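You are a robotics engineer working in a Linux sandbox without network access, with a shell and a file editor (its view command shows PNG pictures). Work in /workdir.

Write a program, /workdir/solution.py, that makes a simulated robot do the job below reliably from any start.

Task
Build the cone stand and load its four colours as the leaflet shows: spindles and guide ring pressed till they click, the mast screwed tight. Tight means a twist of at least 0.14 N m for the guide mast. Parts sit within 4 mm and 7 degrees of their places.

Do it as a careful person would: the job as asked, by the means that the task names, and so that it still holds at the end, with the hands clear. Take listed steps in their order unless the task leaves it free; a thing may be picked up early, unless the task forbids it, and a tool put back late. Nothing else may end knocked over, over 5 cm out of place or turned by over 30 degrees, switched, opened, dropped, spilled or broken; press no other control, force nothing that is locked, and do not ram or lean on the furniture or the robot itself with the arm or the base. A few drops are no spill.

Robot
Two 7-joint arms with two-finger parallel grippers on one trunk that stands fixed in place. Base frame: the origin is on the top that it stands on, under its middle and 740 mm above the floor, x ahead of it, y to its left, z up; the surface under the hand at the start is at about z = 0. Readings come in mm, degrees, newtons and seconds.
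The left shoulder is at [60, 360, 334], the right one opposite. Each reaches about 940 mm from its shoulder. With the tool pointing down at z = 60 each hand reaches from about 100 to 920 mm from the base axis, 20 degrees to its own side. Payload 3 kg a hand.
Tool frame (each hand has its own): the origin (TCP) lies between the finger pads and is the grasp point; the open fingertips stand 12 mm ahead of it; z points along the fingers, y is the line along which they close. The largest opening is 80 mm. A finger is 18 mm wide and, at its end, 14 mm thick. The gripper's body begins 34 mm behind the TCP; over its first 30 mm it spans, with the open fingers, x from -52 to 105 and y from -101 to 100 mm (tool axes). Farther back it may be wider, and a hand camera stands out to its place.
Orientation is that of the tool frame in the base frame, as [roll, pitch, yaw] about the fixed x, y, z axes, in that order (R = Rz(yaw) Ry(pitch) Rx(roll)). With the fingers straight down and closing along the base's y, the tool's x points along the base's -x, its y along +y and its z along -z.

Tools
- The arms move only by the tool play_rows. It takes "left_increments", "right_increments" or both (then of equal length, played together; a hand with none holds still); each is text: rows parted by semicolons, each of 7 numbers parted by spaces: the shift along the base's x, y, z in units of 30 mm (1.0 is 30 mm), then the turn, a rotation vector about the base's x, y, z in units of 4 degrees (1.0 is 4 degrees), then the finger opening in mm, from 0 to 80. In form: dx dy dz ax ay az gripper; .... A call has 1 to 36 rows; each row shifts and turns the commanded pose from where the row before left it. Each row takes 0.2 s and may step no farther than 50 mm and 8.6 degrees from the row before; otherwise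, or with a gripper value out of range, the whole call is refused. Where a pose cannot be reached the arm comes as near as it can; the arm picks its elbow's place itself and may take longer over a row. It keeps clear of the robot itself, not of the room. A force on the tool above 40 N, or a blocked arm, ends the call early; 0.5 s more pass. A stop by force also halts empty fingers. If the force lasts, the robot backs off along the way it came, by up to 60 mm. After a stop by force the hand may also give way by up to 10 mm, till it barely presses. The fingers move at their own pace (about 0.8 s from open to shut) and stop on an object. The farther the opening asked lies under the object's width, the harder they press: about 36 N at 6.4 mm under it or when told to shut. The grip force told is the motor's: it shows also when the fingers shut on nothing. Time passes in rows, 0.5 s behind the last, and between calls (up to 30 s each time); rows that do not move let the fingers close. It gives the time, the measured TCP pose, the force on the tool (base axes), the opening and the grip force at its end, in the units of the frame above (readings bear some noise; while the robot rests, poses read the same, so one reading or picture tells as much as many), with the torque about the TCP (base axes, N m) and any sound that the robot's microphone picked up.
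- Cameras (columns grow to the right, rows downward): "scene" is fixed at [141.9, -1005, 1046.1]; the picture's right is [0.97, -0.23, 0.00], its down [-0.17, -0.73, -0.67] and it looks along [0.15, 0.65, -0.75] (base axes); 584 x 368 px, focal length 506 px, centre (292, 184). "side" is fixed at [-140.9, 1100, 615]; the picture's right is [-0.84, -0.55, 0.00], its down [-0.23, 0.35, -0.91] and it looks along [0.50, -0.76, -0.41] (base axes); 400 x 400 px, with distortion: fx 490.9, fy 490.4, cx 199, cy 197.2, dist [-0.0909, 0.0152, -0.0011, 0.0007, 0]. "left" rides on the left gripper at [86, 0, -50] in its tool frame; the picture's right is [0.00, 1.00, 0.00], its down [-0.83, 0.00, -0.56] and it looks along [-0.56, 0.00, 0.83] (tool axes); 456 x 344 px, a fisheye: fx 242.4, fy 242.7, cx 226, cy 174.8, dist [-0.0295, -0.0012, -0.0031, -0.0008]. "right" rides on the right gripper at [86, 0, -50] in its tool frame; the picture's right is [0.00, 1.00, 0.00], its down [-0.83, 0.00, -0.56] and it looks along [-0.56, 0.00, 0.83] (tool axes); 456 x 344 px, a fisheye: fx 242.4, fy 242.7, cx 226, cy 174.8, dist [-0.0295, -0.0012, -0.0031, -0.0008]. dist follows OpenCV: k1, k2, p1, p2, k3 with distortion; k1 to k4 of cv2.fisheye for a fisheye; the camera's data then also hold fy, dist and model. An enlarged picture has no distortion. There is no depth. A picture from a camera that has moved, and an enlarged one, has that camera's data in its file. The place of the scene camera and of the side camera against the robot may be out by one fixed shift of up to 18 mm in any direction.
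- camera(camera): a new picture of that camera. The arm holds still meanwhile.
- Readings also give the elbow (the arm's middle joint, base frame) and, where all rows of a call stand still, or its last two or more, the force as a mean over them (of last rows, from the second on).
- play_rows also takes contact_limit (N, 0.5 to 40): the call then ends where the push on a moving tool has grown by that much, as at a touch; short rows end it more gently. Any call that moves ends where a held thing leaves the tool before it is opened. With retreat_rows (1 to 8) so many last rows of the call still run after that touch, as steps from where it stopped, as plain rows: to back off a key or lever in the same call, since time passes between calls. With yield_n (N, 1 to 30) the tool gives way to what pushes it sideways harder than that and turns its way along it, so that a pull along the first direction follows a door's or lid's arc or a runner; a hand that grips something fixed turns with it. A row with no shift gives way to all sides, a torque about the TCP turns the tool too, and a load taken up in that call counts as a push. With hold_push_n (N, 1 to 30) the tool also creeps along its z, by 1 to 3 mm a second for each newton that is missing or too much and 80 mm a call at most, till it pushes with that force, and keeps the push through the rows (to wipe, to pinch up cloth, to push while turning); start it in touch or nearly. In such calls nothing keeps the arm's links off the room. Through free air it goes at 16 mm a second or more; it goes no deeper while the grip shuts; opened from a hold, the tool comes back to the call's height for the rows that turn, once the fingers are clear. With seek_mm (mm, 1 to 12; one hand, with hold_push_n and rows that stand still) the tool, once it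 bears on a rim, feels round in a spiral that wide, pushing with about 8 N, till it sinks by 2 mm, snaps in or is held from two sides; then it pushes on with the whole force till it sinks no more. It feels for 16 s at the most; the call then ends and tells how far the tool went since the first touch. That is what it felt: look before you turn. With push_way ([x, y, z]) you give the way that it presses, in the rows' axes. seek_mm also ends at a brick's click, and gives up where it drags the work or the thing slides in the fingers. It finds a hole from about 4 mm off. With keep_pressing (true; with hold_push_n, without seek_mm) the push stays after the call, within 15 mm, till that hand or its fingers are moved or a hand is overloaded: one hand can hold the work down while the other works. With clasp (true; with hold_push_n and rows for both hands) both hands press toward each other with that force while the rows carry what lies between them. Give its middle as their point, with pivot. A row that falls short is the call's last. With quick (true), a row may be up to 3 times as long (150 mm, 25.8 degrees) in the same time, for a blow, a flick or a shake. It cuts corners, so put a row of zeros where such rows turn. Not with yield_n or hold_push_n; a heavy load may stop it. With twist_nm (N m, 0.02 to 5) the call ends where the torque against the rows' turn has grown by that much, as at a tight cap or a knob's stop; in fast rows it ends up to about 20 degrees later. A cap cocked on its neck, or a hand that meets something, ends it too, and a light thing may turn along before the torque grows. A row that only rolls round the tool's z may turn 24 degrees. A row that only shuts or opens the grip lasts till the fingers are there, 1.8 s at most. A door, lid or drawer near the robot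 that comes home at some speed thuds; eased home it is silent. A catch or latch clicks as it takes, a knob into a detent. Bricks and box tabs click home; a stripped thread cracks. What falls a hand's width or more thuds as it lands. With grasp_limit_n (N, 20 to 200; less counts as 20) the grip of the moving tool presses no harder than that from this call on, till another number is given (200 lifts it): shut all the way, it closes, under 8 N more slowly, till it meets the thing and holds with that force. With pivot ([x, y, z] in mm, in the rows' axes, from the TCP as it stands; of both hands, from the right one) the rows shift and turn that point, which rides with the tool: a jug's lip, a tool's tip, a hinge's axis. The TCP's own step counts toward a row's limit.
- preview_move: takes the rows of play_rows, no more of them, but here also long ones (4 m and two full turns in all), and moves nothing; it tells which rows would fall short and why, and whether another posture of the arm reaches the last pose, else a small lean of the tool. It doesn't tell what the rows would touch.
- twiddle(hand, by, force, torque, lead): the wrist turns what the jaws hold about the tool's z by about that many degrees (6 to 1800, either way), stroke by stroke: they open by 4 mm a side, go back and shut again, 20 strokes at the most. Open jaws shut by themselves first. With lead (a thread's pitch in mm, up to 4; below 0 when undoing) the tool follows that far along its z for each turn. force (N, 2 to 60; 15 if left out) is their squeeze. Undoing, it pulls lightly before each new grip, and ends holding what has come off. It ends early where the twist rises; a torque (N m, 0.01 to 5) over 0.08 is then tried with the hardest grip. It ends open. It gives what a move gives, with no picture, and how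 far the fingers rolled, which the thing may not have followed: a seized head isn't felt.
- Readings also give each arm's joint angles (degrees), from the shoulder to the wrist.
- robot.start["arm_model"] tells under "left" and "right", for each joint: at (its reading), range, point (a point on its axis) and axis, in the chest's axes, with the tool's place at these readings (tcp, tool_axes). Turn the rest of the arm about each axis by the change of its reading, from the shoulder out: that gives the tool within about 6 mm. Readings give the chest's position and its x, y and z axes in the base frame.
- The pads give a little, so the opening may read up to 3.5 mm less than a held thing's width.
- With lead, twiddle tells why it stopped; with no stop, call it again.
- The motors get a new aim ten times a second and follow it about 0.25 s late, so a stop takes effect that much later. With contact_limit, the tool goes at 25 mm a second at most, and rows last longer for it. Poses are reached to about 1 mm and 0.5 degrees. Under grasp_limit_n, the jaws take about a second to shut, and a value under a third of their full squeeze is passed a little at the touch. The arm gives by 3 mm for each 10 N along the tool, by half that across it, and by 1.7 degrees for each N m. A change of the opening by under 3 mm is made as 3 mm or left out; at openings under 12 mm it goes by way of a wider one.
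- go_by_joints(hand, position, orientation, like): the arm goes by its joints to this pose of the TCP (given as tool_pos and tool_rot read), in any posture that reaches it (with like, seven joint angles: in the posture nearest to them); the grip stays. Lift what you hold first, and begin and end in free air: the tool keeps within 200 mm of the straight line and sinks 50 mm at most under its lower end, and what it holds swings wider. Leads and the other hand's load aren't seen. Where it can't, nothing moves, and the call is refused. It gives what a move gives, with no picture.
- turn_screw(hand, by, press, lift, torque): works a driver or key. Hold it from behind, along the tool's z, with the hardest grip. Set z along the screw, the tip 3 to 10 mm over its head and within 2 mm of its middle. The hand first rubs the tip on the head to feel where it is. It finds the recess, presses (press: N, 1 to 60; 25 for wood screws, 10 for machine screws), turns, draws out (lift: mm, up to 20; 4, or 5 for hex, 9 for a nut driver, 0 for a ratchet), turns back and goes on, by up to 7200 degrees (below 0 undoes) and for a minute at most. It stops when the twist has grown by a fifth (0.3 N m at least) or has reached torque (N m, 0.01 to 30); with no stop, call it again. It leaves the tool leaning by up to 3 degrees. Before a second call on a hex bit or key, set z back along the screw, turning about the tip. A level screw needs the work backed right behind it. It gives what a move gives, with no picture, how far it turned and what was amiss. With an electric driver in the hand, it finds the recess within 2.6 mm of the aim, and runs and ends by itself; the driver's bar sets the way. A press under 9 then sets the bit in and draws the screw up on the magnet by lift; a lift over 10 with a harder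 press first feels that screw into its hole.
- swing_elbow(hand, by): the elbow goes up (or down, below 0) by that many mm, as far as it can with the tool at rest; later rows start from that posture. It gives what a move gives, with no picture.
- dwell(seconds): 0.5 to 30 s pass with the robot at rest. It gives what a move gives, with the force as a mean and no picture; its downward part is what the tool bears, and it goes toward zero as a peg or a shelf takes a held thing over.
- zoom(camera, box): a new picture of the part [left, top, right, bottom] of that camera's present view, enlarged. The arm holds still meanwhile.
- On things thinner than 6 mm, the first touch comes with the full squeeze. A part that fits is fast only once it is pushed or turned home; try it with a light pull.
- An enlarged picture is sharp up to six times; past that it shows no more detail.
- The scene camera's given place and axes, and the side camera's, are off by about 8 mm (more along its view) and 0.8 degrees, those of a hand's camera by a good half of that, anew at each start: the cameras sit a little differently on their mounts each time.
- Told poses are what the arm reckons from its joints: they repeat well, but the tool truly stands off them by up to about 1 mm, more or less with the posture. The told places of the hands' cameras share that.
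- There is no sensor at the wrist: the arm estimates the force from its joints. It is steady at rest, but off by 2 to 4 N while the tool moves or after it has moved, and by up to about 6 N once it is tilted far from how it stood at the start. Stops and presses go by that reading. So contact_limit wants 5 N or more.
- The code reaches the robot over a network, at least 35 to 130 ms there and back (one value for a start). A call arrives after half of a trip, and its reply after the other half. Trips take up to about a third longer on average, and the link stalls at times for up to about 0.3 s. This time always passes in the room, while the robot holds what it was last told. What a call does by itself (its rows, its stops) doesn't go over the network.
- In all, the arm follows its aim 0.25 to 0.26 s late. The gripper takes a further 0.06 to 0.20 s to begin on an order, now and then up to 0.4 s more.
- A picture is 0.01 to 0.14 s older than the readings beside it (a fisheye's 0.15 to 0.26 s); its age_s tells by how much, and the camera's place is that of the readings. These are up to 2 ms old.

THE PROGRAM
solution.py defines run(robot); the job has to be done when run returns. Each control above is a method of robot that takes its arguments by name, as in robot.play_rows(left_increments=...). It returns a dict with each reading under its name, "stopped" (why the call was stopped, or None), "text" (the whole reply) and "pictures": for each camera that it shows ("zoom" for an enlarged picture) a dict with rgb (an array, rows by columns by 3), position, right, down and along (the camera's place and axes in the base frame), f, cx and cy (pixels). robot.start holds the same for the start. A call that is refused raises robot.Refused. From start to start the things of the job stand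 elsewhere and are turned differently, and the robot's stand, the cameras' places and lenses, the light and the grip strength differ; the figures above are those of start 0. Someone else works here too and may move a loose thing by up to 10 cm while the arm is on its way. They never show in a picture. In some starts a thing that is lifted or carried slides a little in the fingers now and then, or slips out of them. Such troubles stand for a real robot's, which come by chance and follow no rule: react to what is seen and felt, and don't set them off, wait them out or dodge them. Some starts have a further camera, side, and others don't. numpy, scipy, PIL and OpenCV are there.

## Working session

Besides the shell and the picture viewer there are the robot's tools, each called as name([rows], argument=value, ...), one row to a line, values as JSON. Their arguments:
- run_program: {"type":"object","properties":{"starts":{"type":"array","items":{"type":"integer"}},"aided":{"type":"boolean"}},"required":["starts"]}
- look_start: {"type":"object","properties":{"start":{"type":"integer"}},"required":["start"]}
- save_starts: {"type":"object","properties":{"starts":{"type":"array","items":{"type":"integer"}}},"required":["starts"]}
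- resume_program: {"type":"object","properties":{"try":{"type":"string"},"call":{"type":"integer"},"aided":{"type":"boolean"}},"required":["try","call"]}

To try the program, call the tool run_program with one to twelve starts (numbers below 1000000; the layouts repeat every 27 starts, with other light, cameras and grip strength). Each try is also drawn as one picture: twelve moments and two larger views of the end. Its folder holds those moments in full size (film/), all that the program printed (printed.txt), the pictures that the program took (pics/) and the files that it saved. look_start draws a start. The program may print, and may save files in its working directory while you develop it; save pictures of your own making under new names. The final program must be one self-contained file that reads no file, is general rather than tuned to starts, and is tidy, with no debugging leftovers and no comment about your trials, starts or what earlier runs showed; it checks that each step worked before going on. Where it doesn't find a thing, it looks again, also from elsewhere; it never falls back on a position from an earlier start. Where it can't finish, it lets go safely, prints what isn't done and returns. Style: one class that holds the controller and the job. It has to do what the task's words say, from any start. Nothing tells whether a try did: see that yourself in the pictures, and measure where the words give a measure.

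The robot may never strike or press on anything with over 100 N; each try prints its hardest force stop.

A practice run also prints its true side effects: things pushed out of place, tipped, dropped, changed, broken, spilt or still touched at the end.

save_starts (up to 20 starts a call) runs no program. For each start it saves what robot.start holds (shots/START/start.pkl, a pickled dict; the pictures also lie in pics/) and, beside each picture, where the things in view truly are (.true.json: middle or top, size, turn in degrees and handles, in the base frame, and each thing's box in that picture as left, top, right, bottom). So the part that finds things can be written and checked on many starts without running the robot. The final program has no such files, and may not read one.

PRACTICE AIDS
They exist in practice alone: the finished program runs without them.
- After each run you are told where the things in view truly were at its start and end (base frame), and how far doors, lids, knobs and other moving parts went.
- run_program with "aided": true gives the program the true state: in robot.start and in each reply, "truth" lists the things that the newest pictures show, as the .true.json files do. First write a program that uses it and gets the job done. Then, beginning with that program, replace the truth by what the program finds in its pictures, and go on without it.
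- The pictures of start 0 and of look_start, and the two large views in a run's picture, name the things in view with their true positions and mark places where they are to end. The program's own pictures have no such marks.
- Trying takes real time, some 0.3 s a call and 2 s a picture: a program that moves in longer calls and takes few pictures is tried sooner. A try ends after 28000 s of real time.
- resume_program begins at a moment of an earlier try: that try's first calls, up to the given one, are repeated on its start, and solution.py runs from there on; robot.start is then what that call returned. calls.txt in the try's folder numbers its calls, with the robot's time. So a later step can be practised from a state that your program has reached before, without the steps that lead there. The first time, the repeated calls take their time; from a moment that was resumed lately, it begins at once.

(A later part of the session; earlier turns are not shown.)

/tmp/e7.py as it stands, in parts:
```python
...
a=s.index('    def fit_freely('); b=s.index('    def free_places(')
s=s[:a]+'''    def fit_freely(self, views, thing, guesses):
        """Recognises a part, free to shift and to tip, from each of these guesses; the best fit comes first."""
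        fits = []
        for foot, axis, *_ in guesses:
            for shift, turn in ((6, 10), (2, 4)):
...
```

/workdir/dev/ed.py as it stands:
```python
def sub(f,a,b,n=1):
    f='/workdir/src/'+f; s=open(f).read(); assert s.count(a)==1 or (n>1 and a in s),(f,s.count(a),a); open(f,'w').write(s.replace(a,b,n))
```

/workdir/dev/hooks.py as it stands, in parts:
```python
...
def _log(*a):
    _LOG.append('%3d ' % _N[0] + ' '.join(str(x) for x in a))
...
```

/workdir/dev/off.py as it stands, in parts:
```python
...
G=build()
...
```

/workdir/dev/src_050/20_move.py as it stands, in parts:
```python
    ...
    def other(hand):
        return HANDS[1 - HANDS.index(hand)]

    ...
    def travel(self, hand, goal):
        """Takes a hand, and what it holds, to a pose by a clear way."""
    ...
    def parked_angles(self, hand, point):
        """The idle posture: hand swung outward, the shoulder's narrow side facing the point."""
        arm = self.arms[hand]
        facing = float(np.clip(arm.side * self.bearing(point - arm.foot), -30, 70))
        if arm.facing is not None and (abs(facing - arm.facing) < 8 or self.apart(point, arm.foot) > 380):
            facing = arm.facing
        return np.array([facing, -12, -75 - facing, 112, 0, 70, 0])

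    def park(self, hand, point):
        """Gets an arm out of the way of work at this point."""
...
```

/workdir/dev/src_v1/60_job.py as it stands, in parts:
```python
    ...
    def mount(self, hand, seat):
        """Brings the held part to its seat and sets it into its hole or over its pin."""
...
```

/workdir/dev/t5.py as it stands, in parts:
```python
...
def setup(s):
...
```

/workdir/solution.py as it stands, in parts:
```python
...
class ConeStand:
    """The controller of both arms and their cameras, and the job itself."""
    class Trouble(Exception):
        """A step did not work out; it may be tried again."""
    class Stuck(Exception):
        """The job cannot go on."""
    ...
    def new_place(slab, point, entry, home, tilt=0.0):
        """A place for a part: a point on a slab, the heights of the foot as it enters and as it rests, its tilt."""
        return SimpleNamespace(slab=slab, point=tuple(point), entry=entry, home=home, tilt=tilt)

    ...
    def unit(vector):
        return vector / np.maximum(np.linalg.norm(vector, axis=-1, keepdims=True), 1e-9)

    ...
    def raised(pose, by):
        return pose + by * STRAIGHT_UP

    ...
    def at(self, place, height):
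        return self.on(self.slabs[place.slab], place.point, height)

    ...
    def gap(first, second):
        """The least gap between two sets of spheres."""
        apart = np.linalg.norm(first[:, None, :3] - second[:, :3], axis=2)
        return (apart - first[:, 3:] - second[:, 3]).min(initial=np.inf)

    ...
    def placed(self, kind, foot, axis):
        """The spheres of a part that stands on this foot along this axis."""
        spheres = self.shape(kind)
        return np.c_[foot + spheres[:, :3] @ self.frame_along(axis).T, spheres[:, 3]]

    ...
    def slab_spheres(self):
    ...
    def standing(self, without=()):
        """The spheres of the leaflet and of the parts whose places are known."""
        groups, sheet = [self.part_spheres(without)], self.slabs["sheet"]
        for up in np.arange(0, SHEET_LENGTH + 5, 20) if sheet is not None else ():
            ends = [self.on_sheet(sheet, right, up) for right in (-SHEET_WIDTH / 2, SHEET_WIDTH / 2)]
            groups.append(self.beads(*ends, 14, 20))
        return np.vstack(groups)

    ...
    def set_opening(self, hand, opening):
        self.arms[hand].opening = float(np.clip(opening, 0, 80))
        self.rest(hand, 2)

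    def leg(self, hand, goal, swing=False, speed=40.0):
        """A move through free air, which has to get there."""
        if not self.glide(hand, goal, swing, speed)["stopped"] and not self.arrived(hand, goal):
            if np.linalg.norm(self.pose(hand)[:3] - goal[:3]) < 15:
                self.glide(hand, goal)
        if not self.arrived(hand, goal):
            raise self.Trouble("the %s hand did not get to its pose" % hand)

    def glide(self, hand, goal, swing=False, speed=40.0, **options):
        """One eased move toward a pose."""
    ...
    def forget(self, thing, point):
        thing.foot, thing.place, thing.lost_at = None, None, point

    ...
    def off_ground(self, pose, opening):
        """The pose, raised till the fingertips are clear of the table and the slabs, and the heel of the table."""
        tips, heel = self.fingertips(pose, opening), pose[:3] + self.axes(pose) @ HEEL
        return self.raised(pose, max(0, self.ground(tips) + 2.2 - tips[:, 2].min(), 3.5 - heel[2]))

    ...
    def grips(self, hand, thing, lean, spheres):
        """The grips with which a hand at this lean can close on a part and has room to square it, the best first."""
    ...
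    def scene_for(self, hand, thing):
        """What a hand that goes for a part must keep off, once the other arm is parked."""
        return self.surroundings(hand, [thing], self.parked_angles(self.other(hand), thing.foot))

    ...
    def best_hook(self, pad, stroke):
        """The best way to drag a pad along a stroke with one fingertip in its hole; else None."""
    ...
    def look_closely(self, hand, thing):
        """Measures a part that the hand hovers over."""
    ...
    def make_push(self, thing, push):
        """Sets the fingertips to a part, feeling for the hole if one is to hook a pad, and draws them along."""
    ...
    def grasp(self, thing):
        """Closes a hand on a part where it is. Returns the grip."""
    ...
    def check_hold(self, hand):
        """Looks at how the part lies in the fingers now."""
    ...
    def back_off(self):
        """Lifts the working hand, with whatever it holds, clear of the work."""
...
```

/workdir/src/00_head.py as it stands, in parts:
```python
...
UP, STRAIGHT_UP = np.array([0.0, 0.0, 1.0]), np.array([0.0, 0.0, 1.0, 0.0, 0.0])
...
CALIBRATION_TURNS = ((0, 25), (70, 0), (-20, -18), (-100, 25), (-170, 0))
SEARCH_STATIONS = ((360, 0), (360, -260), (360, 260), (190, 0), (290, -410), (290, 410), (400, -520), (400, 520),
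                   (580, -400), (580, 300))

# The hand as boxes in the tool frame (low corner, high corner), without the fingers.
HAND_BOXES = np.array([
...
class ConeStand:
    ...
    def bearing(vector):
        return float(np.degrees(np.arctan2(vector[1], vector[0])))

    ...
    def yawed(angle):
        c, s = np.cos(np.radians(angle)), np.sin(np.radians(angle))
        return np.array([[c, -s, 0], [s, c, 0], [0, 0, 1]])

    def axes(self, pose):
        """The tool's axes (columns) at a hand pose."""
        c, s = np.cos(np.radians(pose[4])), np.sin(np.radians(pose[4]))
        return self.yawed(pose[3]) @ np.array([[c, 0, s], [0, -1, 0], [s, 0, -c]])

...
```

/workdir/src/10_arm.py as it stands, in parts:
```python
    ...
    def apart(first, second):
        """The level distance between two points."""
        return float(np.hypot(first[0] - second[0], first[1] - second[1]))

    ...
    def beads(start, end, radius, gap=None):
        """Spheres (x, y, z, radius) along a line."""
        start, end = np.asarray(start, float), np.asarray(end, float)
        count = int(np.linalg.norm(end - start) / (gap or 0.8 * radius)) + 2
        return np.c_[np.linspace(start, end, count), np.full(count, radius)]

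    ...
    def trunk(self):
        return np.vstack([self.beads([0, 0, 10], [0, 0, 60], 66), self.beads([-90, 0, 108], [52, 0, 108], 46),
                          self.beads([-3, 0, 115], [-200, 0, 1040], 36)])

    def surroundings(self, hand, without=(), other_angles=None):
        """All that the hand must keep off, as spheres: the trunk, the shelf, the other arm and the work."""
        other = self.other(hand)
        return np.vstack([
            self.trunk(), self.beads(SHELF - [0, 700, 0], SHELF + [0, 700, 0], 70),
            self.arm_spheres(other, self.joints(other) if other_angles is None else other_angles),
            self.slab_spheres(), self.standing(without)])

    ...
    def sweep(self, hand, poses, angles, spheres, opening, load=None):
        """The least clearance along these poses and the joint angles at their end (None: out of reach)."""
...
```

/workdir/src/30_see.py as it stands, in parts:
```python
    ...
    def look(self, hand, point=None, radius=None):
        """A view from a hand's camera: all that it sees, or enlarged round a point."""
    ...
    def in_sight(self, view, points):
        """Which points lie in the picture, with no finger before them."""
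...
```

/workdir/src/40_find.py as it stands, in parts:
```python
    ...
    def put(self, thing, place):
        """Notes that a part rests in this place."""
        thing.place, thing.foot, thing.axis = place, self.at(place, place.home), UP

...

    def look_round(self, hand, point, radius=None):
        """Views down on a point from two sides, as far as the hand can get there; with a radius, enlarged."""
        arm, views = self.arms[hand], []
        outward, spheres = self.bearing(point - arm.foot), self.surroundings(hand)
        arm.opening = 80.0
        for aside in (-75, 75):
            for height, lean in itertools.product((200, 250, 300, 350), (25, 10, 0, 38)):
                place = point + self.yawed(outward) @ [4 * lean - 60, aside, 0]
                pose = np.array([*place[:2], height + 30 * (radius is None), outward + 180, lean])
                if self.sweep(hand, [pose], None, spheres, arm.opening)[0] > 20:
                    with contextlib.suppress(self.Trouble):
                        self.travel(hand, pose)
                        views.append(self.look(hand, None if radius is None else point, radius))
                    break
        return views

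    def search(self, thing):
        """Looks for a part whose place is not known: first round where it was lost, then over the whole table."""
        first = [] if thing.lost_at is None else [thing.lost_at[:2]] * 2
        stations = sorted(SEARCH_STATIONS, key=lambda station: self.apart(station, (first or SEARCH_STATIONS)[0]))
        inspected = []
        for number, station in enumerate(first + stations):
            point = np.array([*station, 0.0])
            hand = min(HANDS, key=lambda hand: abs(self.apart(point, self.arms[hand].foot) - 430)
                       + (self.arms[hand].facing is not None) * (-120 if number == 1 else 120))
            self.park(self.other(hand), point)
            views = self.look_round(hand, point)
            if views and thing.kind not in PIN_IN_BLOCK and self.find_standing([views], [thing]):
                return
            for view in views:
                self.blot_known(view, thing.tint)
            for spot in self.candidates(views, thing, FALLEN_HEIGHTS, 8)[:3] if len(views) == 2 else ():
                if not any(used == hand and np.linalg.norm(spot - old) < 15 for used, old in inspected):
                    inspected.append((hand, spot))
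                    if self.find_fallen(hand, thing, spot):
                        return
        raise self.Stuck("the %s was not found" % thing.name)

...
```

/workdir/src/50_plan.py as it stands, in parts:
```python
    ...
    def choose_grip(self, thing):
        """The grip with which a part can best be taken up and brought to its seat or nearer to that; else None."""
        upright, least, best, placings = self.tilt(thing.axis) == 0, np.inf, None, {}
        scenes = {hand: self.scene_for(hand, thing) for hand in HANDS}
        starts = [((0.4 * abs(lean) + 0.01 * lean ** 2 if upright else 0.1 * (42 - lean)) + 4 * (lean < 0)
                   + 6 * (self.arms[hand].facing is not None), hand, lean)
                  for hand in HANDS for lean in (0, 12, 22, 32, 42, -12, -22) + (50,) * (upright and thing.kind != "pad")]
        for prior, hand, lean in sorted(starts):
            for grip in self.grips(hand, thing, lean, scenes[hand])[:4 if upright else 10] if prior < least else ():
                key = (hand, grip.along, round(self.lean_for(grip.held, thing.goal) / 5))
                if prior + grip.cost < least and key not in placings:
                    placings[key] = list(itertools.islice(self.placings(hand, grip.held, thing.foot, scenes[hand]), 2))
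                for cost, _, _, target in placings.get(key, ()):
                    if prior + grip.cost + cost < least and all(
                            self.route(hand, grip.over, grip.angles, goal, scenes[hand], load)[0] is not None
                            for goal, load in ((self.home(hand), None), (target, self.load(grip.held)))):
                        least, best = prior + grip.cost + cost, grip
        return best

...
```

```bash
cd /workdir; cat src/20_move.py; cat > dev/t55.py <<'E'
from t5 import *
import itertools
c=setup(174)
for t in c.things[:4]: c.put(t,t.goal)
def count(hand,point):
    arm=c.arms[hand]; outward=c.bearing(point-arm.foot); spheres=c.surroundings(hand,(),c.parked_angles(c.other(hand),point)); n=0
    for aside in (-75,75):
        for height,lean in itertools.product((200,250,300,350),(25,10,0,38)):
            place=point+c.yawed(outward)@[4*lean-60,aside,0]; pose=np.array([*place[:2],height,outward+180,lean])
            if c.sweep(hand,[pose],None,spheres,80)[0]>20: n+=1; break
    return n
print('   ',' '.join('%3d'%y for y in range(0,681,40)))
for x in range(-40,800,40):
    print('%4d'%x,' '.join(' %d%d'%(count('left',np.array([x,y,8.])),count('right',np.array([x,y,8.]))) for y in range(0,681,40)),flush=True)
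E
cd dev; time python t55.py
```

```text
    # ------------------------------------------------------------------ motion

    @staticmethod
    def other(hand):
        return HANDS[1 - HANDS.index(hand)]

    def between(self, hand, start, end, shares, swing):
        """Poses on a straight leg, or on a swing round the arm's own axis that the wrist can follow."""
        shares = np.asarray(shares, float)[:, None]
        if not swing:
            return start + shares * np.r_[end[:3] - start[:3], self.wrap(end[3] - start[3]), end[4] - start[4]]
        arm = self.arms[hand]
        first, last = (np.array([self.apart(p, arm.foot), self.bearing(p[:3] - arm.foot), p[2],
                                 self.wrist_roll(hand, p), p[4]]) for p in (start, end))
        reach, bearing, height, roll, lean = (first + shares * (last - first)).T
        outward = np.c_[np.cos(np.radians(bearing)), np.sin(np.radians(bearing))]
        return np.c_[arm.foot[:2] + reach[:, None] * outward, height, bearing + 180 - arm.side * roll, lean]

    def steps_needed(self, hand, start, end, swing, shift, turn):
        change = np.diff(self.between(hand, start, end, np.linspace(0, 1, 9), swing), axis=0)
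        return 8 * max(np.linalg.norm(change[:, :3], axis=1).max() / shift,
                       np.linalg.norm(change[:, 3:], axis=1).max() / turn)

    def rows(self, hand, rows, **options):
        """Plays rows of (shift, rotation vector), minding the commanded pose."""
        arm = self.arms[hand]
        text = ";".join(" ".join("%.5f" % value for value in (*(shift / 30), *(turn / 4), arm.opening))
                        for shift, turn in rows)
        reply = self.call("play_rows", **{hand + "_increments": text}, **options)
        place, axes = arm.aim
        for shift, turn in rows:
            place, axes = place + shift, Rotation.from_rotvec(turn, degrees=True).as_matrix() @ axes
        now = self.measured(hand)
        followed = np.linalg.norm(now[0] - place) < 2 and np.abs(now[1] - axes).max() < 0.03
        arm.aim = (place, axes) if followed and not reply["stopped"] and "hold_push_n" not in options else now
        if self.warned_of_loss(reply):
            self.check_grip(hand)
        return reply

    @staticmethod
    def warned_of_loss(reply):
        return "left the tool" in (reply["stopped"] or "")

    def rest(self, hand, count=1, **options):
        return self.rows(hand, [(np.zeros(3), np.zeros(3))] * count, **options)

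    def set_opening(self, hand, opening):
        self.arms[hand].opening = float(np.clip(opening, 0, 80))
        self.rest(hand, 2)

    def leg(self, hand, goal, swing=False, speed=40.0):
        """A move through free air, which has to get there."""
        if not self.glide(hand, goal, swing, speed)["stopped"] and not self.arrived(hand, goal):
            if np.linalg.norm(self.pose(hand)[:3] - goal[:3]) < 15:
                self.glide(hand, goal)
        if not self.arrived(hand, goal):
            raise self.Trouble("the %s hand did not get to its pose" % hand)

    def glide(self, hand, goal, swing=False, speed=40.0, **options):
        """One eased move toward a pose."""
        arm, start = self.arms[hand], self.pose(hand)
        start[:3] = arm.aim[0]
        needed = self.steps_needed(hand, start, goal, swing, speed, 7.0)
        count = int(np.ceil(needed)) + 1
        if count > 2 and "contact_limit" not in options:
            pace = np.minimum(np.minimum(np.arange(1, count + 2), np.arange(count + 1, 0, -1)) / 2.5, 1)
        else:
            pace = np.ones(count)
        poses = self.between(hand, start, goal, np.cumsum(pace) / pace.sum(), swing)
        skew = Rotation.from_matrix(arm.aim[1] @ self.axes(start).T).as_rotvec()
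        place, axes = arm.aim
        rows = []
        for number, pose in enumerate(poses, 1):
            turned = Rotation.from_rotvec(skew * (1 - number / len(poses))).as_matrix() @ self.axes(pose)
            rows.append((pose[:3] - place, Rotation.from_matrix(turned @ axes.T).as_rotvec(degrees=True)))
            place, axes = pose[:3], turned
        for first in range(0, len(rows), MAX_ROWS):
            reply = self.rows(hand, rows[first:first + MAX_ROWS], **options)
            if reply["stopped"]:
                break
        if self.warned_of_loss(reply) and not self.arrived(hand, goal):
            return self.glide(hand, goal, swing, speed, **options)
        return reply

    def arrived(self, hand, goal):
        place, axes = self.measured(hand)
        return np.linalg.norm(place - goal[:3]) < 4 and np.abs(axes - self.axes(goal)).max() < 0.05

    def stand_off(self, hand, pose, height):
        """The pose at this height, drawn away from the other arm's column and eased till it is well in reach."""
        arm, result = self.arms[hand], self.raised(pose, height - pose[2])
        outward, from_other = ((pose[:3] - self.arms[one].foot)[:2] for one in (hand, self.other(hand)))
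        if height > pose[2] + 60:
            result[4] = np.clip(pose[4], -25, 22)
            away = self.unit(self.unit(from_other) - self.unit(outward))
            result[:2] += max(0, 290 - np.linalg.norm(from_other)) * away
        for _ in range(8 * (height > pose[2] + 30)):
            angles, wrist = self.solve(hand, result), result[:3] - 215 * self.axes(result)[:, 2]
            if (angles is not None and 42 < angles[3] < 168 and self.joint_room(hand, angles).min() > 4
                    and wrist[0] < SHELF[0] - 160):
                break
            result[:2] += np.clip(430 - self.apart(result, arm.foot), -20, 20) * self.unit(outward)
            result[4] *= 0.85
        return result

    def route(self, hand, start, angles, goal, spheres, load=None):
        """The lowest clear way: its legs (pose, swing) and the joint angles at its end.

        It passes over the height of the cones, which may have been moved, unless it leads from slab to slab.
        """
        arm, lowest = self.arms[hand], CARRY_FLOOR + 90
        if load is not None:
            hang = max((load[:, 3] - load[:, :3] @ self.axes(pose)[2]).max() for pose in (start, goal))
            lowest = hang + (SLAB_FLOOR if self.slab_tops(np.array([start[:3], goal[:3]])).all() else CARRY_FLOOR)
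        if self.apart(goal, start) < 15 and abs(self.wrap(goal[3] - start[3])) < 20:
            gap, end = self.sweep(hand, self.between(hand, start, goal, np.linspace(0.25, 1, 4), False), angles,
                                  spheres, arm.opening, load)
            if gap > 2:
                return [(goal, False)], end
        best = None
        for height in np.arange(max(lowest, min(start[2], goal[2])), 470, 30.0):
            if height < max(start[2], goal[2]) - 100:
                continue
            over_start = self.stand_off(hand, start, max(height, start[2]))
            over_goal = self.stand_off(hand, goal, max(height, goal[2]))
            legs = [(over_start, False), (over_goal, True), (goal, False)]
            if np.any(over_goal[[0, 1, 4]] != goal[[0, 1, 4]]):
                legs.insert(2, (self.raised(goal, 30), False))
            if np.any(over_start[[0, 1, 4]] != start[[0, 1, 4]]):
                legs.insert(0, (self.raised(start, 30), False))
            here, end, slack, used = start, angles, np.inf, []
            for pose, swing in legs:
                needed = self.steps_needed(hand, here, pose, swing, 22.0, 10.0)
                if needed > 0.05:
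                    shares = np.linspace(0, 1, int(needed) + 2)[1:]
                    gap, end = self.sweep(hand, self.between(hand, here, pose, shares, swing), end, spheres,
                                          arm.opening, load)
                    slack = min(slack, gap - 12 if swing else gap - 1)
                    used.append((pose, swing))
                    if end is None:
                        break
                here = pose
            if slack > 0:
                return used, end
            if slack > -6 and (best is None or slack > best[0]):
                best = (slack, used, end)
        return best[1:] if best else (None, None)

    def travel(self, hand, goal):
        """Takes a hand, and what it holds, to a pose by a clear way."""
        arm = self.arms[hand]
        self.unpark(hand)
        load = self.load(arm.held)
        spheres = self.surroundings(hand)
        legs, _ = self.route(hand, self.pose(hand), self.joints(hand), goal, spheres, load)
        if legs is None and load is None:
            self.withdraw(hand)
            legs, _ = self.route(hand, self.pose(hand), self.joints(hand), goal, spheres)
        if legs is None:
            raise self.Trouble("there is no clear way for the %s hand" % hand)
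        for pose, swing in legs:
            self.leg(hand, pose, swing, 42.0 if load is None else 30.0)
            if swing and load is None:
                self.straighten(hand)

    def load(self, held):
        """The spheres of what a hand holds, in its tool frame, with room for it to slide."""
        if held is None:
            return None
        return np.vstack([self.placed(held.thing.kind, held.foot - slide * held.axis, held.axis)
                          for slide in (0, SLIDE_ROOM)])

    def by_joints(self, hand, angles, place, axes):
        self.call("go_by_joints", hand=hand, position=[float(v) for v in place], like=[float(v) for v in angles],
                  orientation=Rotation.from_matrix(axes).as_euler("xyz", degrees=True).tolist())
        self.arms[hand].aim = self.measured(hand)

    def straighten(self, hand):
        """Brings an elbow that has wandered sideways back up, in free air."""
        pose = self.raised(self.pose(hand), 15)
        angles = self.solve(hand, pose)
        if angles is None or np.abs(angles - self.joints(hand)).max() < 20:
            return
        arm = self.arms[hand]
        if self.clearance(hand, angles, pose, self.surroundings(hand), arm.opening, self.load(arm.held)) > 15:
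            with contextlib.suppress(self.Trouble):
                self.by_joints(hand, angles, pose[:3], self.axes(pose))

    def home(self, hand, bearing=0.0):
        """A pose high over the table, in easy reach, at this bearing outward from the arm's axis."""
        arm = self.arms[hand]
        direction = -arm.side * bearing
        return np.array([*(arm.foot + self.yawed(direction) @ [460, 0, 370]), direction + 180, 0.0])

    def withdraw(self, hand):
        """Lifts the hand out of where it is and takes it home."""
        pose, home = self.pose(hand), self.home(hand)
        if pose[2] < 300:
            self.glide(hand, self.raised(pose, 30), contact_limit=15)
            self.glide(hand, self.stand_off(hand, pose, 300.0))
        self.straighten(hand)
        stopped = self.glide(hand, home, swing=True)["stopped"]
        if not stopped and not self.arrived(hand, home) and self.pose(hand)[2] > 240:
            self.by_joints(hand, self.solve(hand, home), home[:3], self.axes(home))
        self.straighten(hand)

    def parked_angles(self, hand, point):
        """The idle posture: hand swung outward, the shoulder's narrow side facing the point."""
        arm = self.arms[hand]
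        facing = float(np.clip(arm.side * self.bearing(point - arm.foot), -30, 70))
        if arm.facing is not None and (abs(facing - arm.facing) < 8 or self.apart(point, arm.foot) > 380):
            facing = arm.facing
        return np.array([facing, -12, -75 - facing, 112, 0, 70, 0])

    def park(self, hand, point):
        """Gets an arm out of the way of work at this point."""
        arm = self.arms[hand]
        angles = self.parked_angles(hand, point)
        if arm.facing is None:
            self.travel(hand, self.home(hand, 75))
        if arm.facing != angles[0]:
            self.by_joints(hand, angles, *self.forward(hand, angles)[:2])
            arm.facing = angles[0]

    def unpark(self, hand):
        arm = self.arms[hand]
        if arm.facing is not None:
            pose = self.home(hand, 75)
            self.by_joints(hand, self.solve(hand, pose), pose[:3], self.axes(pose))
            arm.facing = None

      0  40  80 120 160 200 240 280 320 360 400 440 480 520 560 600 640 680
 -40  00  20  20  20  20  20  20  20  10  20  10  20  20  20  20  20  20  20
   0  11  20  20  21  21  21  21  20  20  20  20  20  20  20  20  20  20  20
  40  11  11  21  21  21  21  21  21  20  20  20  20  20  20  20  20  20  20
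  80  21  21  21  21  21  21  21  21  20  20  20  20  20  20  20  20  20  20
 120  22  21  21  21  21  21  21  21  20  20  20  20  20  20  20  20  20  20
 160  22  22  22  22  22  22  21  21  21  20  20  20  20  20  20  20  20  20
 200  22  22  22  22  22  22  21  21  21  21  21  21  20  20  20  20  20  20
 240  22  22  22  22  22  22  21  21  21  21  21  21  20  20  20  20  20  20
 280  22  22  22  22  22  22  22  21  21  21  21  21  20  20  20  20  20  20
 320  22  22  22  22  22  22  22  22  21  21  21  21  20  20  20  20  20  20
 360  22  22  22  22  22  22  22  22  22  22  22  21  20  20  20  20  20  20
 400  22  22  22  22  22  22  22  22  22  22  22  20  20  20  20  20  20  20
 440  22  22  22  22  22  22  22  22  22  22  22  20  20  20  20  20  20  20
 480  22  22  22  22  22  22  22  22  22  22  20  20  20  20  20  20  20  20
 520  22  22  22  22  22  22  22  22  22  22  20  20  20  20  20  20  20  20
 560  22  22  21  21  21  21  21  21  22  20  20  20  20  20  20  20  20  20
 600  11  21  21  21  21  21  21  21  20  20  20  20  20  20  20  20  20  20
 640  11  11  11  11  21  21  21  20  20  20  20  20  20  20  20  20  10  10
 680  00  00  00  00  00  00  00  00  00  00  00  10  10  10  10  10  10  10
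 720  00  00  00  00  00  00  00  00  00  00  00  00  00  00  00  00  00  00
 760  00  00  00  00  00  00  00  00  00  00  00  00  00  00  00  00  00  00
real	1m2.216s
user	1m2.001s
sys	0m0.112s
```

```bash
cd /workdir; python - <<'E'
import sys; sys.path.insert(0,'dev')
from ed import sub
sub('40_find.py','''    def look_round(self, hand, point, radius=None):
        """Views down on a point from two sides, as far as the hand can get there; with a radius, enlarged."""
        arm, views = self.arms[hand], []
        outward, spheres = self.bearing(point - arm.foot), self.surroundings(hand)
        arm.opening = 80.0
        for aside in (-75, 75):
            for height, lean in itertools.product((200, 250, 300, 350), (25, 10, 0, 38)):
                place = point + self.yawed(outward) @ [4 * lean - 60, aside, 0]
                pose = np.array([*place[:2], height + 30 * (radius is None), outward + 180, lean])
                if self.sweep(hand, [pose], None, spheres, arm.opening)[0] > 20:
                    with contextlib.suppress(self.Trouble):
                        self.travel(hand, pose)
                        views.append(self.look(hand, None if radius is None else point, radius))
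                    break
        return views
''','''    def viewpoints(self, hand, point, lift=0.0):
        """Poses from which to look down on a point: one on each side of it, as far as the hand has room there."""
        outward, poses = self.bearing(point - self.arms[hand].foot), []
        spheres = self.surroundings(hand, (), self.parked_angles(self.other(hand), point))
        for aside in (-75, 75):
            for height, lean in SEARCH_STANCES:
                place = point + self.yawed(outward) @ [4 * lean - 60, aside, 0]
                pose = np.array([*place[:2], height + lift, outward + 180, lean])
                if self.sweep(hand, [pose], None, spheres, 80)[0] > 20:
                    poses.append(pose)
                    break
        return poses

    def viewer(self, point, preferred):
        """The hand that can see a point from more sides; if both do as well, the preferred one."""
        return max((preferred, self.other(preferred)), key=lambda hand: len(self.viewpoints(hand, point)))

    def look_round(self, hand, point, radius=None):
        """Views down on a point from two sides, as far as the hand can get there; with a radius, enlarged."""
        self.park(self.other(hand), point)
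        self.arms[hand].opening, views = 80.0, []
        for pose in self.viewpoints(hand, point, 30 * (radius is None)):
            with contextlib.suppress(self.Trouble):
                self.travel(hand, pose)
                views.append(self.look(hand, None if radius is None else point, radius))
        return views
''')
sub('40_find.py','''            hand = min(HANDS, key=lambda hand: abs(self.apart(point, self.arms[hand].foot) - 430)
                       + (self.arms[hand].facing is not None) * (-120 if number == 1 else 120))
            self.park(self.other(hand), point)
            views = self.look_round(hand, point)
''','''            hand = min(HANDS, key=lambda hand: abs(self.apart(point, self.arms[hand].foot) - 430)
                       + (self.arms[hand].facing is not None) * (-120 if number == 1 else 120))
            views = self.look_round(self.viewer(point, hand), point)
''')
sub('40_find.py','''                if not any(used == hand and np.linalg.norm(spot - old) < 15 for used, old in inspected):
''','''                hand = self.viewer(spot, views[0].hand)
                if not any(used == hand and np.linalg.norm(spot - old) < 15 for used, old in inspected):
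''')
sub('00_head.py','''SEARCH_STATIONS = ((360, 0), (360, -260), (360, 260), (190, 0), (290, -410), (290, 410), (400, -520), (400, 520),
                   (580, -400), (580, 300))
''','''SEARCH_STATIONS = ((360, 0), (360, -260), (360, 260), (190, 0), (290, -410), (290, 410), (400, -520), (400, 520),
                   (580, -400), (580, 300), (90, -140), (90, 140), (130, -570), (130, 570))
SEARCH_STANCES = (*itertools.product((200, 250, 300, 350), (25, 10, 0, 38)), (200, -15), (200, -30))  # height, lean
''')
sub('50_plan.py','''        starts = [((0.4 * abs(lean) + 0.01 * lean ** 2 if upright else 0.1 * (42 - lean)) + 4 * (lean < 0)
                   + 6 * (self.arms[hand].facing is not None), hand, lean)
                  for hand in HANDS for lean in (0, 12, 22, 32, 42, -12, -22) + (50,) * (upright and thing.kind != "pad")]
''','''        leans = (0, 12, 22, 32, 42, -12, -22) + (50,) * (upright and thing.kind != "pad")
        starts = [((0.4 * abs(lean) + 0.01 * lean ** 2 if upright else 0.1 * (42 - lean)) + 4 * (lean < 0)
                   + 6 * (self.arms[hand].facing is not None), hand, lean) for hand in HANDS for lean in leans]
''')
E
awk 'length>120 {print FILENAME": "FNR}' src/*.py
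cat > dev/t55.py <<'E'
from t5 import *
import itertools
c=setup(174)
for t in c.things[:4]: c.put(t,t.goal)
def camview(hand,pose):
    arm=c.arms[hand]; turn=c.axes(pose)
    return SimpleNamespace(hand=hand,lens=arm.lens,tool=(pose[:3],turn),opening=80,eye=pose[:3]+turn@arm.mount[0],axes=turn@arm.mount[1],tone=np.zeros((344,456,3)))
xs=np.arange(-40,800,40); ys=np.arange(-680,681,40)
P=np.array([[x,y,8.] for x in xs for y in ys]); cover=np.zeros(len(P),int)
for st in G['SEARCH_STATIONS']:
    point=np.array([*st,0.]); hand=min(G['HANDS'],key=lambda hand:abs(c.apart(point,c.arms[hand].foot)-430)); hand=c.viewer(point,hand)
    vs=[camview(hand,p) for p in c.viewpoints(hand,point,30)]
    ok=np.ones(len(P),bool)*(len(vs)==2)
    sp=np.vstack([c.trunk()-[0,0,0,9]]+[c.beads(a.foot,a.foot+300*UP,62) for a in c.arms.values()])
    for v in vs:
        rays,off=P-v.eye,sp[:,:3]-v.eye; L=(rays**2).sum(1)[:,None]; sh=rays@off.T/L
        hid=(((off**2).sum(1)-sh**2*L<sp[:,3]**2)&(sh>0)&(sh<1)).any(1)
        ok&=c.in_sight(v,P)&~hid
    cover+=ok; print(st,hand,len(vs),ok.sum())
print('    ',''.join('%2d'%(abs(y)//100) for y in ys))
for x,row in zip(xs,cover.reshape(len(xs),-1)): print('%4d'%x,''.join(' '+(str(v) if v else '.') for v in row))
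for x in (600,640,680,720,760): print(x,[max(len(c.viewpoints(h,np.array([x,y,8.]))) for h in G['HANDS']) for y in range(-600,601,100)])
E
cd dev; time python t55.py
```

```text
(360, 0) right 2 203
(360, -260) right 2 215
(360, 260) left 2 214
(190, 0) right 2 161
(290, -410) right 2 190
(290, 410) left 2 189
(400, -520) right 2 158
(400, 520) left 2 158
(580, -400) right 2 157
(580, 300) left 2 177
(90, -140) left 2 189
(90, 140) left 2 176
(130, -570) right 2 129
(130, 570) left 2 125
      6 6 6 5 5 4 4 4 3 3 2 2 2 1 1 0 0 0 0 0 1 1 2 2 2 3 3 4 4 4 5 5 6 6 6
 -40  1 1 1 1 1 1 1 . . 1 1 1 1 1 2 2 . . . 3 2 2 2 2 2 1 . . 1 1 1 1 1 1 1
   0  2 2 1 1 1 1 1 1 . . 1 1 1 1 2 2 . . 1 3 3 2 2 1 1 1 . 1 1 1 1 1 1 2 2
  40  2 2 2 2 1 1 1 . . . 1 1 2 2 2 2 1 3 3 3 3 3 2 1 1 . . . 1 1 1 2 2 2 2
  80  3 2 2 2 2 2 2 . . . 1 1 2 2 3 3 4 5 5 4 4 3 3 2 1 . . . 2 2 2 2 2 2 3
 120  3 3 3 2 2 2 2 2 1 2 2 2 4 5 4 4 6 8 8 5 5 5 5 3 3 2 1 2 2 2 2 2 3 3 3
 160  3 3 3 3 2 2 3 3 3 3 3 3 4 5 5 6 7 8 7 5 5 4 4 4 4 4 3 3 3 3 2 3 3 3 3
 200  3 3 3 3 3 3 4 4 4 3 3 3 4 5 6 6 7 6 7 5 5 5 4 4 4 4 5 4 4 4 4 4 4 3 3
 240  3 4 4 4 4 4 4 4 4 4 3 4 4 6 5 5 7 6 7 6 5 5 5 5 5 6 5 4 4 4 4 4 4 4 3
 280  3 4 4 4 4 4 4 4 5 5 5 4 5 5 5 6 6 6 6 7 5 5 5 4 6 5 5 4 4 4 4 4 4 4 3
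 320  3 4 4 4 4 4 4 4 5 4 5 5 6 6 6 7 7 5 7 8 6 5 6 6 6 5 5 5 4 4 4 4 4 4 3
 360  3 4 4 4 4 4 4 4 4 4 6 7 6 6 8 7 5 5 6 9 8 6 5 7 6 5 5 5 4 4 4 4 4 4 3
 400  1 3 5 5 5 5 5 5 5 7 7 7 7 8 8 7 5 6 6 8 9 6 7 6 6 6 5 5 5 4 4 4 5 2 1
 440  1 3 4 4 4 5 5 6 5 7 7 7 8 9 7 7 4 4 6 7 8 7 6 6 5 5 4 4 5 5 4 4 5 2 1
 480  1 3 3 4 4 5 5 6 4 5 7 6 6 6 5 6 4 7 5 5 5 6 5 7 6 3 3 4 4 4 4 4 4 2 .
 520  1 2 3 4 4 4 4 4 5 6 6 5 5 5 4 5 4 5 4 4 5 6 4 4 5 4 4 4 4 4 4 4 3 1 .
 560  1 3 3 4 3 4 4 5 4 3 4 5 5 4 5 5 5 4 4 4 4 3 3 4 2 2 3 4 4 4 3 4 3 2 .
 600  3 3 2 3 3 3 4 4 4 3 3 5 4 4 4 4 4 4 5 2 2 3 3 3 2 2 3 3 3 3 3 3 2 3 2
 640  3 2 2 3 2 1 3 2 2 3 3 4 3 3 5 5 4 2 4 3 2 2 2 3 2 2 1 1 2 2 2 3 3 2 2
 680  3 2 2 3 1 1 2 2 2 3 2 3 3 3 4 4 3 4 1 2 1 1 2 3 2 2 1 1 1 1 1 3 3 2 2
 720  . 1 3 1 1 1 2 2 2 1 2 3 2 2 4 4 3 3 . 1 2 1 1 2 2 2 1 1 1 1 1 2 3 1 1
 760  . . 2 1 1 1 2 2 1 . 1 3 2 2 4 4 1 1 1 1 . 1 1 2 1 1 . . 1 1 1 1 2 1 1
600 [2, 2, 2, 2, 2, 2, 2, 2, 2, 2, 2, 2, 2]
640 [2, 2, 2, 2, 2, 2, 2, 2, 2, 2, 2, 2, 2]
680 [2, 2, 2, 2, 2, 2, 2, 2, 2, 2, 2, 2, 2]
720 [2, 2, 2, 2, 2, 1, 2, 2, 2, 2, 2, 2, 2]
760 [2, 1, 1, 2, 1, 0, 0, 2, 2, 2, 2, 2, 2]
real	0m22.279s
user	0m21.968s
sys	0m0.099s
```

```bash
cd /workdir; cat > dev/cramp.py <<'E'


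_next = ConeStand.next_part
_TARGETS = [(-70, 113), (15, 115), (-45, 125), (50, 118), (-20, 130), (-60, 112), (0, 112), (-76, 125)]
def _next2(self):
    pad = _next(self); h = 'left'; base = self.arms[h].foot
    if pad.kind == 'cone': raise self.Stuck('test over')
    if pad.kind != 'pad' or pad.foot is None or hasattr(pad, 'cramped'): return pad
    pad.cramped = True
    n = sum(hasattr(t, 'cramped') for t in self.things) - 1 + 4 * (int(self.robot.start['left_tool_pos'][0]) % 2)
    b, r = _TARGETS[n]; out = self.yawed(b)[:, 0]
    try:
        self.choose_grip = lambda t: (self.grips(h, t, 22, self.scene_for(h, t)) or self.grips(h, t, 42, self.scene_for(h, t)))[0]
        g = self.grasp(pad)
        self.leg(h, self.pose(h) + 45 * g.way, speed=14.0); self.check_hold(h)
        held = self.arms[h].held
        for rr in (200, 185, 170, 215):
            pl = self.new_place('table', (base + rr * out)[:2], 45, 0)
            if self.gap(self.placed('pad', self.at(pl, 0), UP), np.vstack([self.standing(), self.slab_spheres()])) > 5: break
        pose = self.off_ground(np.array([*pl.point, 0, b + 180, max(g.lean, 30.)]), 74)
        self.travel(h, pose + [*(40 * out[:2]), 100, 0, 0]); self.glide(h, self.raised(pose, 3), contact_limit=8)
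        self.arms[h].held = None; self.set_opening(h, 74); self.leg(h, pose + [*(40 * out[:2]), 100, 0, 0], speed=15.)
        pad.foot, pad.axis = self.at(pl, 0), UP
        self.look_closely(h, pad)
        stroke = self.unit(base - pad.foot) * (self.apart(pad.foot, base) - r)
        p = self.best_hook(pad, stroke)
        if p is None: raise self.Trouble('no hook for setup')
        self.make_push(pad, p)
        _log('CRAMPED', b, r)
    except (self.Trouble, IndexError) as e:
        print(b, r, 'setup failed', e); self.back_off()
    del self.choose_grip
    if self.arms[h].held is None: self.forget(pad, base + r * out)
    pad.tried = []; pad.pushed_at = []
    return pad
ConeStand.next_part = _next2
E
cat src/*.py dev/hooks.py dev/cramp.py > solution.py; python -c "import ast;ast.parse(open('solution.py').read())"; cat dev/lg.sh
```

```text
# usage: lg.sh run from to
awk -v a=${2:-0} -v b=${3:-9999} '$1+0>=a && $1+0<=b && $1 ~ /^[0-9]+$/' /workdir/runs/$1*/log.txt | grep -v "  slab " | sed -e 's/; the commanded pose.*//' -e 's/play_rows //' -e 's/stopped in row [0-9]* ([a-z]* hand)://' -e 's/the force on the tool changed by as much as was asked/TOUCH/' -e 's/  */ /g' | cut -c1-${W:-210}
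```

run_program(starts=[177,150,163,157], aided=true)

```text
start 177: the program ran to its end; ended at 2299 s after 1151 calls; force stops 1, the hardest at 40 N; side effects: none; picture: runs/055_start177/film.png
truly, at the start (base frame, mm): cone stand base middle [321.0, 0.0, 8.0], turned -102.0 degrees; felt pad middle [162.0, 239.0, 5.0], turned -90.0 degrees; red embroidery cone middle [403.0, -188.0, 50.0], turned -108.0 degrees; felt pad middle [297.0, 335.0, 5.0], turned -81.0 degrees; yellow embroidery cone middle [201.0, -231.0, 50.0], turned -126.0 degrees; felt pad middle [399.0, 294.0, 5.0], turned -101.0 degrees; green embroidery cone middle [508.0, -215.0, 50.0], turned -71.0 degrees; felt pad middle [410.0, 394.0, 5.0], turned -100.0 degrees; blue embroidery cone middle [315.0, -206.0, 50.0], turned -88.0 degrees; cone spindle middle [282.0, 196.0, 52.0], turned -96.0 degrees; cone spindle middle [331.0, 191.0, 52.0], turned -96.0 degrees; cone spindle middle [381.0, 186.0, 52.0], turned -96.0 degrees; cone spindle middle [431.0, 181.0, 52.0], turned -96.0 degrees; guide mast middle [481.0, 177.0, 95.0], turned -96.0 degrees; guide ring middle [383.0, -383.0, 13.0], turned -114.0 degrees; yarn cake middle [740.0, -165.0, 550.0], turned -89.0 degrees
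truly, at the end (base frame, mm): cone stand base middle [321.0, 0.0, 8.0], turned -102.0 degrees; felt pad middle [283.0, 60.0, 20.0], turned 48.0 degrees; red embroidery cone middle [403.0, -188.0, 50.0], turned -108.0 degrees; felt pad middle [333.0, 33.0, 21.0], turned -67.0 degrees; yellow embroidery cone middle [201.0, -231.0, 50.0], turned -126.0 degrees; felt pad middle [261.0, -38.0, 20.0], turned 157.0 degrees; green embroidery cone middle [508.0, -215.0, 50.0], turned -71.0 degrees; felt pad middle [359.0, -59.0, 20.0], turned 153.0 degrees; blue embroidery cone middle [315.0, -206.0, 50.0], turned -88.0 degrees; cone spindle middle [261.0, -38.0, 47.0], turned 2.0 degrees; cone spindle middle [283.0, 60.0, 47.0], turned 33.0 degrees; cone spindle middle [359.0, -59.0, 47.0], turned -162.0 degrees; cone spindle middle [380.0, 38.0, 47.0], turned -58.0 degrees; guide mast middle [321.0, 0.0, 90.0], turned -102.0 degrees; guide ring middle [383.0, -383.0, 13.0], turned -114.0 degrees; yarn cake middle [740.0, 575.0, 550.0], turned -91.0 degrees
-70 113 setup failed no hook for setup
Trying again: the felt pad slipped out of the left hand
Trying again: no hand could get at the felt pad
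-45 125 setup failed the felt pad is not where it was
50 118 setup failed the felt pad slipped out of the left hand
Trying again: the felt pad slipped out of the left hand
Trying again: no hand could get at the felt pad
Trying again: no hand could get at the felt pad
Trying again: no hand could get at the felt pad
Trying again: no hand could get at the felt pad
Trying again: no hand could get at the felt pad
Trying again: no hand could get at the felt pad
Trying again: no hand could get at the felt pad
Trying again: no hand could get at the felt pad
Trying again: no hand could get at the felt pad
Trying again: no hand could get at the felt pad
Trying again: no hand could get at the felt pad
Trying again: no hand could get at the felt pad
Trying again: no hand could get at the felt pad
Trying again: no hand could get at the felt pad
Trying again: no hand could get at the felt pad
Trying again: no hand could get at the felt pad
Trying again: no hand could get at the felt pad
Trying again: no hand could get at the felt pad
Trying again: no hand could get at the felt pad
Trying again: no hand could get at the felt pad
Trying again: no hand could get at the felt pad
Trying again: no hand could get at the felt pad
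Trying again: no hand could get at the felt pad
Trying again: no hand could get at the felt pad
Stopping: too many attempts at one step
Not done: felt pad, red cone, yellow cone, green cone, blue cone, guide ring

start 150: the program ran to its end; ended at 1109 s after 545 calls; force stops 1, the hardest at 40 N; side effects: none; picture: runs/055_start150/film.png
truly, at the start (base frame, mm): cone stand base middle [321.0, 0.0, 8.0], turned -102.0 degrees; felt pad middle [162.0, 239.0, 5.0], turned -90.0 degrees; red embroidery cone middle [403.0, -188.0, 50.0], turned -108.0 degrees; felt pad middle [297.0, 335.0, 5.0], turned -81.0 degrees; yellow embroidery cone middle [201.0, -231.0, 50.0], turned -126.0 degrees; felt pad middle [399.0, 294.0, 5.0], turned -101.0 degrees; green embroidery cone middle [508.0, -215.0, 50.0], turned -71.0 degrees; felt pad middle [410.0, 394.0, 5.0], turned -100.0 degrees; blue embroidery cone middle [315.0, -206.0, 50.0], turned -88.0 degrees; cone spindle middle [282.0, 196.0, 52.0], turned -96.0 degrees; cone spindle middle [331.0, 191.0, 52.0], turned -96.0 degrees; cone spindle middle [381.0, 186.0, 52.0], turned -96.0 degrees; cone spindle middle [431.0, 181.0, 52.0], turned -96.0 degrees; guide mast middle [481.0, 177.0, 95.0], turned -96.0 degrees; guide ring middle [383.0, -383.0, 13.0], turned -114.0 degrees; cone stand leaflet middle [642.0, 54.0, 133.0], turned -86.0 degrees
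truly, at the end (base frame, mm): cone stand base middle [321.0, 0.0, 8.0], turned -102.0 degrees; felt pad middle [261.0, -38.0, 20.0], turned -148.0 degrees; red embroidery cone middle [403.0, -188.0, 50.0], turned -108.0 degrees; felt pad middle [358.0, -60.0, 20.0], turned -177.0 degrees; yellow embroidery cone middle [201.0, -231.0, 50.0], turned -126.0 degrees; felt pad middle [380.0, 38.0, 20.0], turned 33.0 degrees; green embroidery cone middle [508.0, -215.0, 50.0], turned -71.0 degrees; felt pad middle [283.0, 59.0, 20.0], turned 157.0 degrees; blue embroidery cone middle [315.0, -206.0, 50.0], turned -88.0 degrees; cone spindle middle [261.0, -38.0, 47.0], turned 3.0 degrees; cone spindle middle [283.0, 59.0, 47.0], turned 32.0 degrees; cone spindle middle [359.0, -60.0, 47.0], turned -178.0 degrees; cone spindle middle [380.0, 38.0, 47.0], turned -58.0 degrees; guide mast middle [321.0, 0.0, 90.0], turned -135.0 degrees; guide ring middle [383.0, -383.0, 13.0], turned -114.0 degrees; yarn cake middle [740.0, 379.0, 550.0], turned -93.0 degrees
-45 125 setup failed no hook for setup
Stopping: test over
Not done: red cone, yellow cone, green cone, blue cone, guide ring

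start 163: the program ran to its end; ended at 1317 s after 674 calls; force stops 1, the hardest at 40 N; side effects: none; picture: runs/055_start163/film.png
truly, at the start (base frame, mm): cone stand base middle [326.0, 19.0, 8.0], turned -71.0 degrees; felt pad middle [298.0, 281.0, 5.0], turned -91.0 degrees; red embroidery cone middle [412.0, -185.0, 50.0], turned -106.0 degrees; felt pad middle [278.0, 355.0, 5.0], turned -92.0 degrees; yellow embroidery cone middle [190.0, -255.0, 50.0], turned -71.0 degrees; felt pad middle [414.0, 297.0, 5.0], turned -56.0 degrees; green embroidery cone middle [401.0, -272.0, 50.0], turned -78.0 degrees; felt pad middle [381.0, 422.0, 5.0], turned -76.0 degrees; blue embroidery cone middle [284.0, -209.0, 50.0], turned -93.0 degrees; cone spindle middle [222.0, 191.0, 52.0], turned -91.0 degrees; cone spindle middle [272.0, 191.0, 52.0], turned -91.0 degrees; cone spindle middle [322.0, 190.0, 52.0], turned -91.0 degrees; cone spindle middle [372.0, 189.0, 52.0], turned -91.0 degrees; guide mast middle [422.0, 188.0, 95.0], turned -91.0 degrees; guide ring middle [273.0, -391.0, 13.0], turned -92.0 degrees; cone stand leaflet middle [592.0, -13.0, 133.0], turned -99.0 degrees
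truly, at the end (base frame, mm): cone stand base middle [326.0, 19.0, 8.0], turned -71.0 degrees; felt pad middle [262.0, 51.0, 20.0], turned -177.0 degrees; red embroidery cone middle [412.0, -185.0, 50.0], turned -106.0 degrees; felt pad middle [357.0, 82.0, 20.0], turned -69.0 degrees; yellow embroidery cone middle [190.0, -255.0, 50.0], turned -71.0 degrees; felt pad middle [389.0, -12.0, 20.0], turned -71.0 degrees; green embroidery cone middle [401.0, -272.0, 50.0], turned -78.0 degrees; felt pad middle [295.0, -44.0, 20.0], turned -168.0 degrees; blue embroidery cone middle [284.0, -209.0, 50.0], turned -93.0 degrees; cone spindle middle [295.0, -44.0, 47.0], turned -113.0 degrees; cone spindle middle [263.0, 50.0, 47.0], turned -25.0 degrees; cone spindle middle [390.0, -12.0, 47.0], turned 155.0 degrees; cone spindle middle [357.0, 83.0, 47.0], turned -26.0 degrees; guide mast middle [326.0, 19.0, 90.0], turned -97.0 degrees; guide ring middle [273.0, -391.0, 13.0], turned -92.0 degrees; ribbon reel middle [744.0, 380.0, 11.0], turned -80.0 degrees
-70 113 setup failed no hook for setup
Trying again: the felt pad slipped out of the left hand
-45 125 setup failed the felt pad is not where it was
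50 118 setup failed the felt pad is not where it was
Stopping: test over
Not done: red cone, yellow cone, green cone, blue cone, guide ring

start 157: the program ran to its end; ended at 1490 s after 722 calls; force stops 0; side effects: none; picture: runs/055_start157/film.png
truly, at the start (base frame, mm): cone stand base middle [292.0, -1.0, 8.0], turned -99.0 degrees; felt pad middle [232.0, 293.0, 5.0], turned -106.0 degrees; red embroidery cone middle [386.0, -174.0, 50.0], turned -69.0 degrees; felt pad middle [279.0, 426.0, 5.0], turned -85.0 degrees; yellow embroidery cone middle [264.0, -252.0, 50.0], turned -68.0 degrees; felt pad middle [449.0, 290.0, 5.0], turned -97.0 degrees; green embroidery cone middle [348.0, -284.0, 50.0], turned -85.0 degrees; felt pad middle [422.0, 430.0, 5.0], turned -102.0 degrees; blue embroidery cone middle [213.0, -165.0, 50.0], turned -100.0 degrees; cone spindle middle [191.0, 183.0, 52.0], turned -89.0 degrees; cone spindle middle [241.0, 185.0, 52.0], turned -89.0 degrees; cone spindle middle [291.0, 186.0, 52.0], turned -89.0 degrees; cone spindle middle [341.0, 187.0, 52.0], turned -89.0 degrees; guide mast middle [391.0, 188.0, 95.0], turned -89.0 degrees; guide ring middle [356.0, -446.0, 13.0], turned -102.0 degrees; cone stand leaflet middle [580.0, -78.0, 133.0], turned -79.0 degrees
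truly, at the end (base frame, mm): cone stand base middle [292.0, -2.0, 8.0], turned -99.0 degrees; felt pad middle [349.0, 40.0, 20.0], turned -93.0 degrees; red embroidery cone middle [386.0, -174.0, 50.0], turned -69.0 degrees; felt pad middle [333.0, -58.0, 20.0], turned 55.0 degrees; yellow embroidery cone middle [264.0, -252.0, 50.0], turned -68.0 degrees; felt pad middle [249.0, 55.0, 20.0], turned 39.0 degrees; green embroidery cone middle [348.0, -284.0, 50.0], turned -85.0 degrees; felt pad middle [235.0, -43.0, 20.0], turned 145.0 degrees; blue embroidery cone middle [213.0, -165.0, 50.0], turned -100.0 degrees; cone spindle middle [235.0, -44.0, 47.0], turned -134.0 degrees; cone spindle middle [250.0, 55.0, 47.0], turned 44.0 degrees; cone spindle middle [334.0, -58.0, 47.0], turned -83.0 degrees; cone spindle middle [349.0, 41.0, 47.0], turned -54.0 degrees; guide mast middle [292.0, -2.0, 90.0], turned -130.0 degrees; guide ring middle [356.0, -446.0, 13.0], turned -102.0 degrees; yarn cake middle [740.0, -370.0, 550.0], turned -95.0 degrees
Trying again: the spindle slipped out of the left hand
-70 113 setup failed no hook for setup
Trying again: the felt pad slipped out of the left hand
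-45 125 setup failed the felt pad is not where it was
Trying again: no hand could get at the felt pad
Trying again: no hand could get at the felt pad
Stopping: test over
Not done: red cone, yellow cone, green cone, blue cone, guide ring
```

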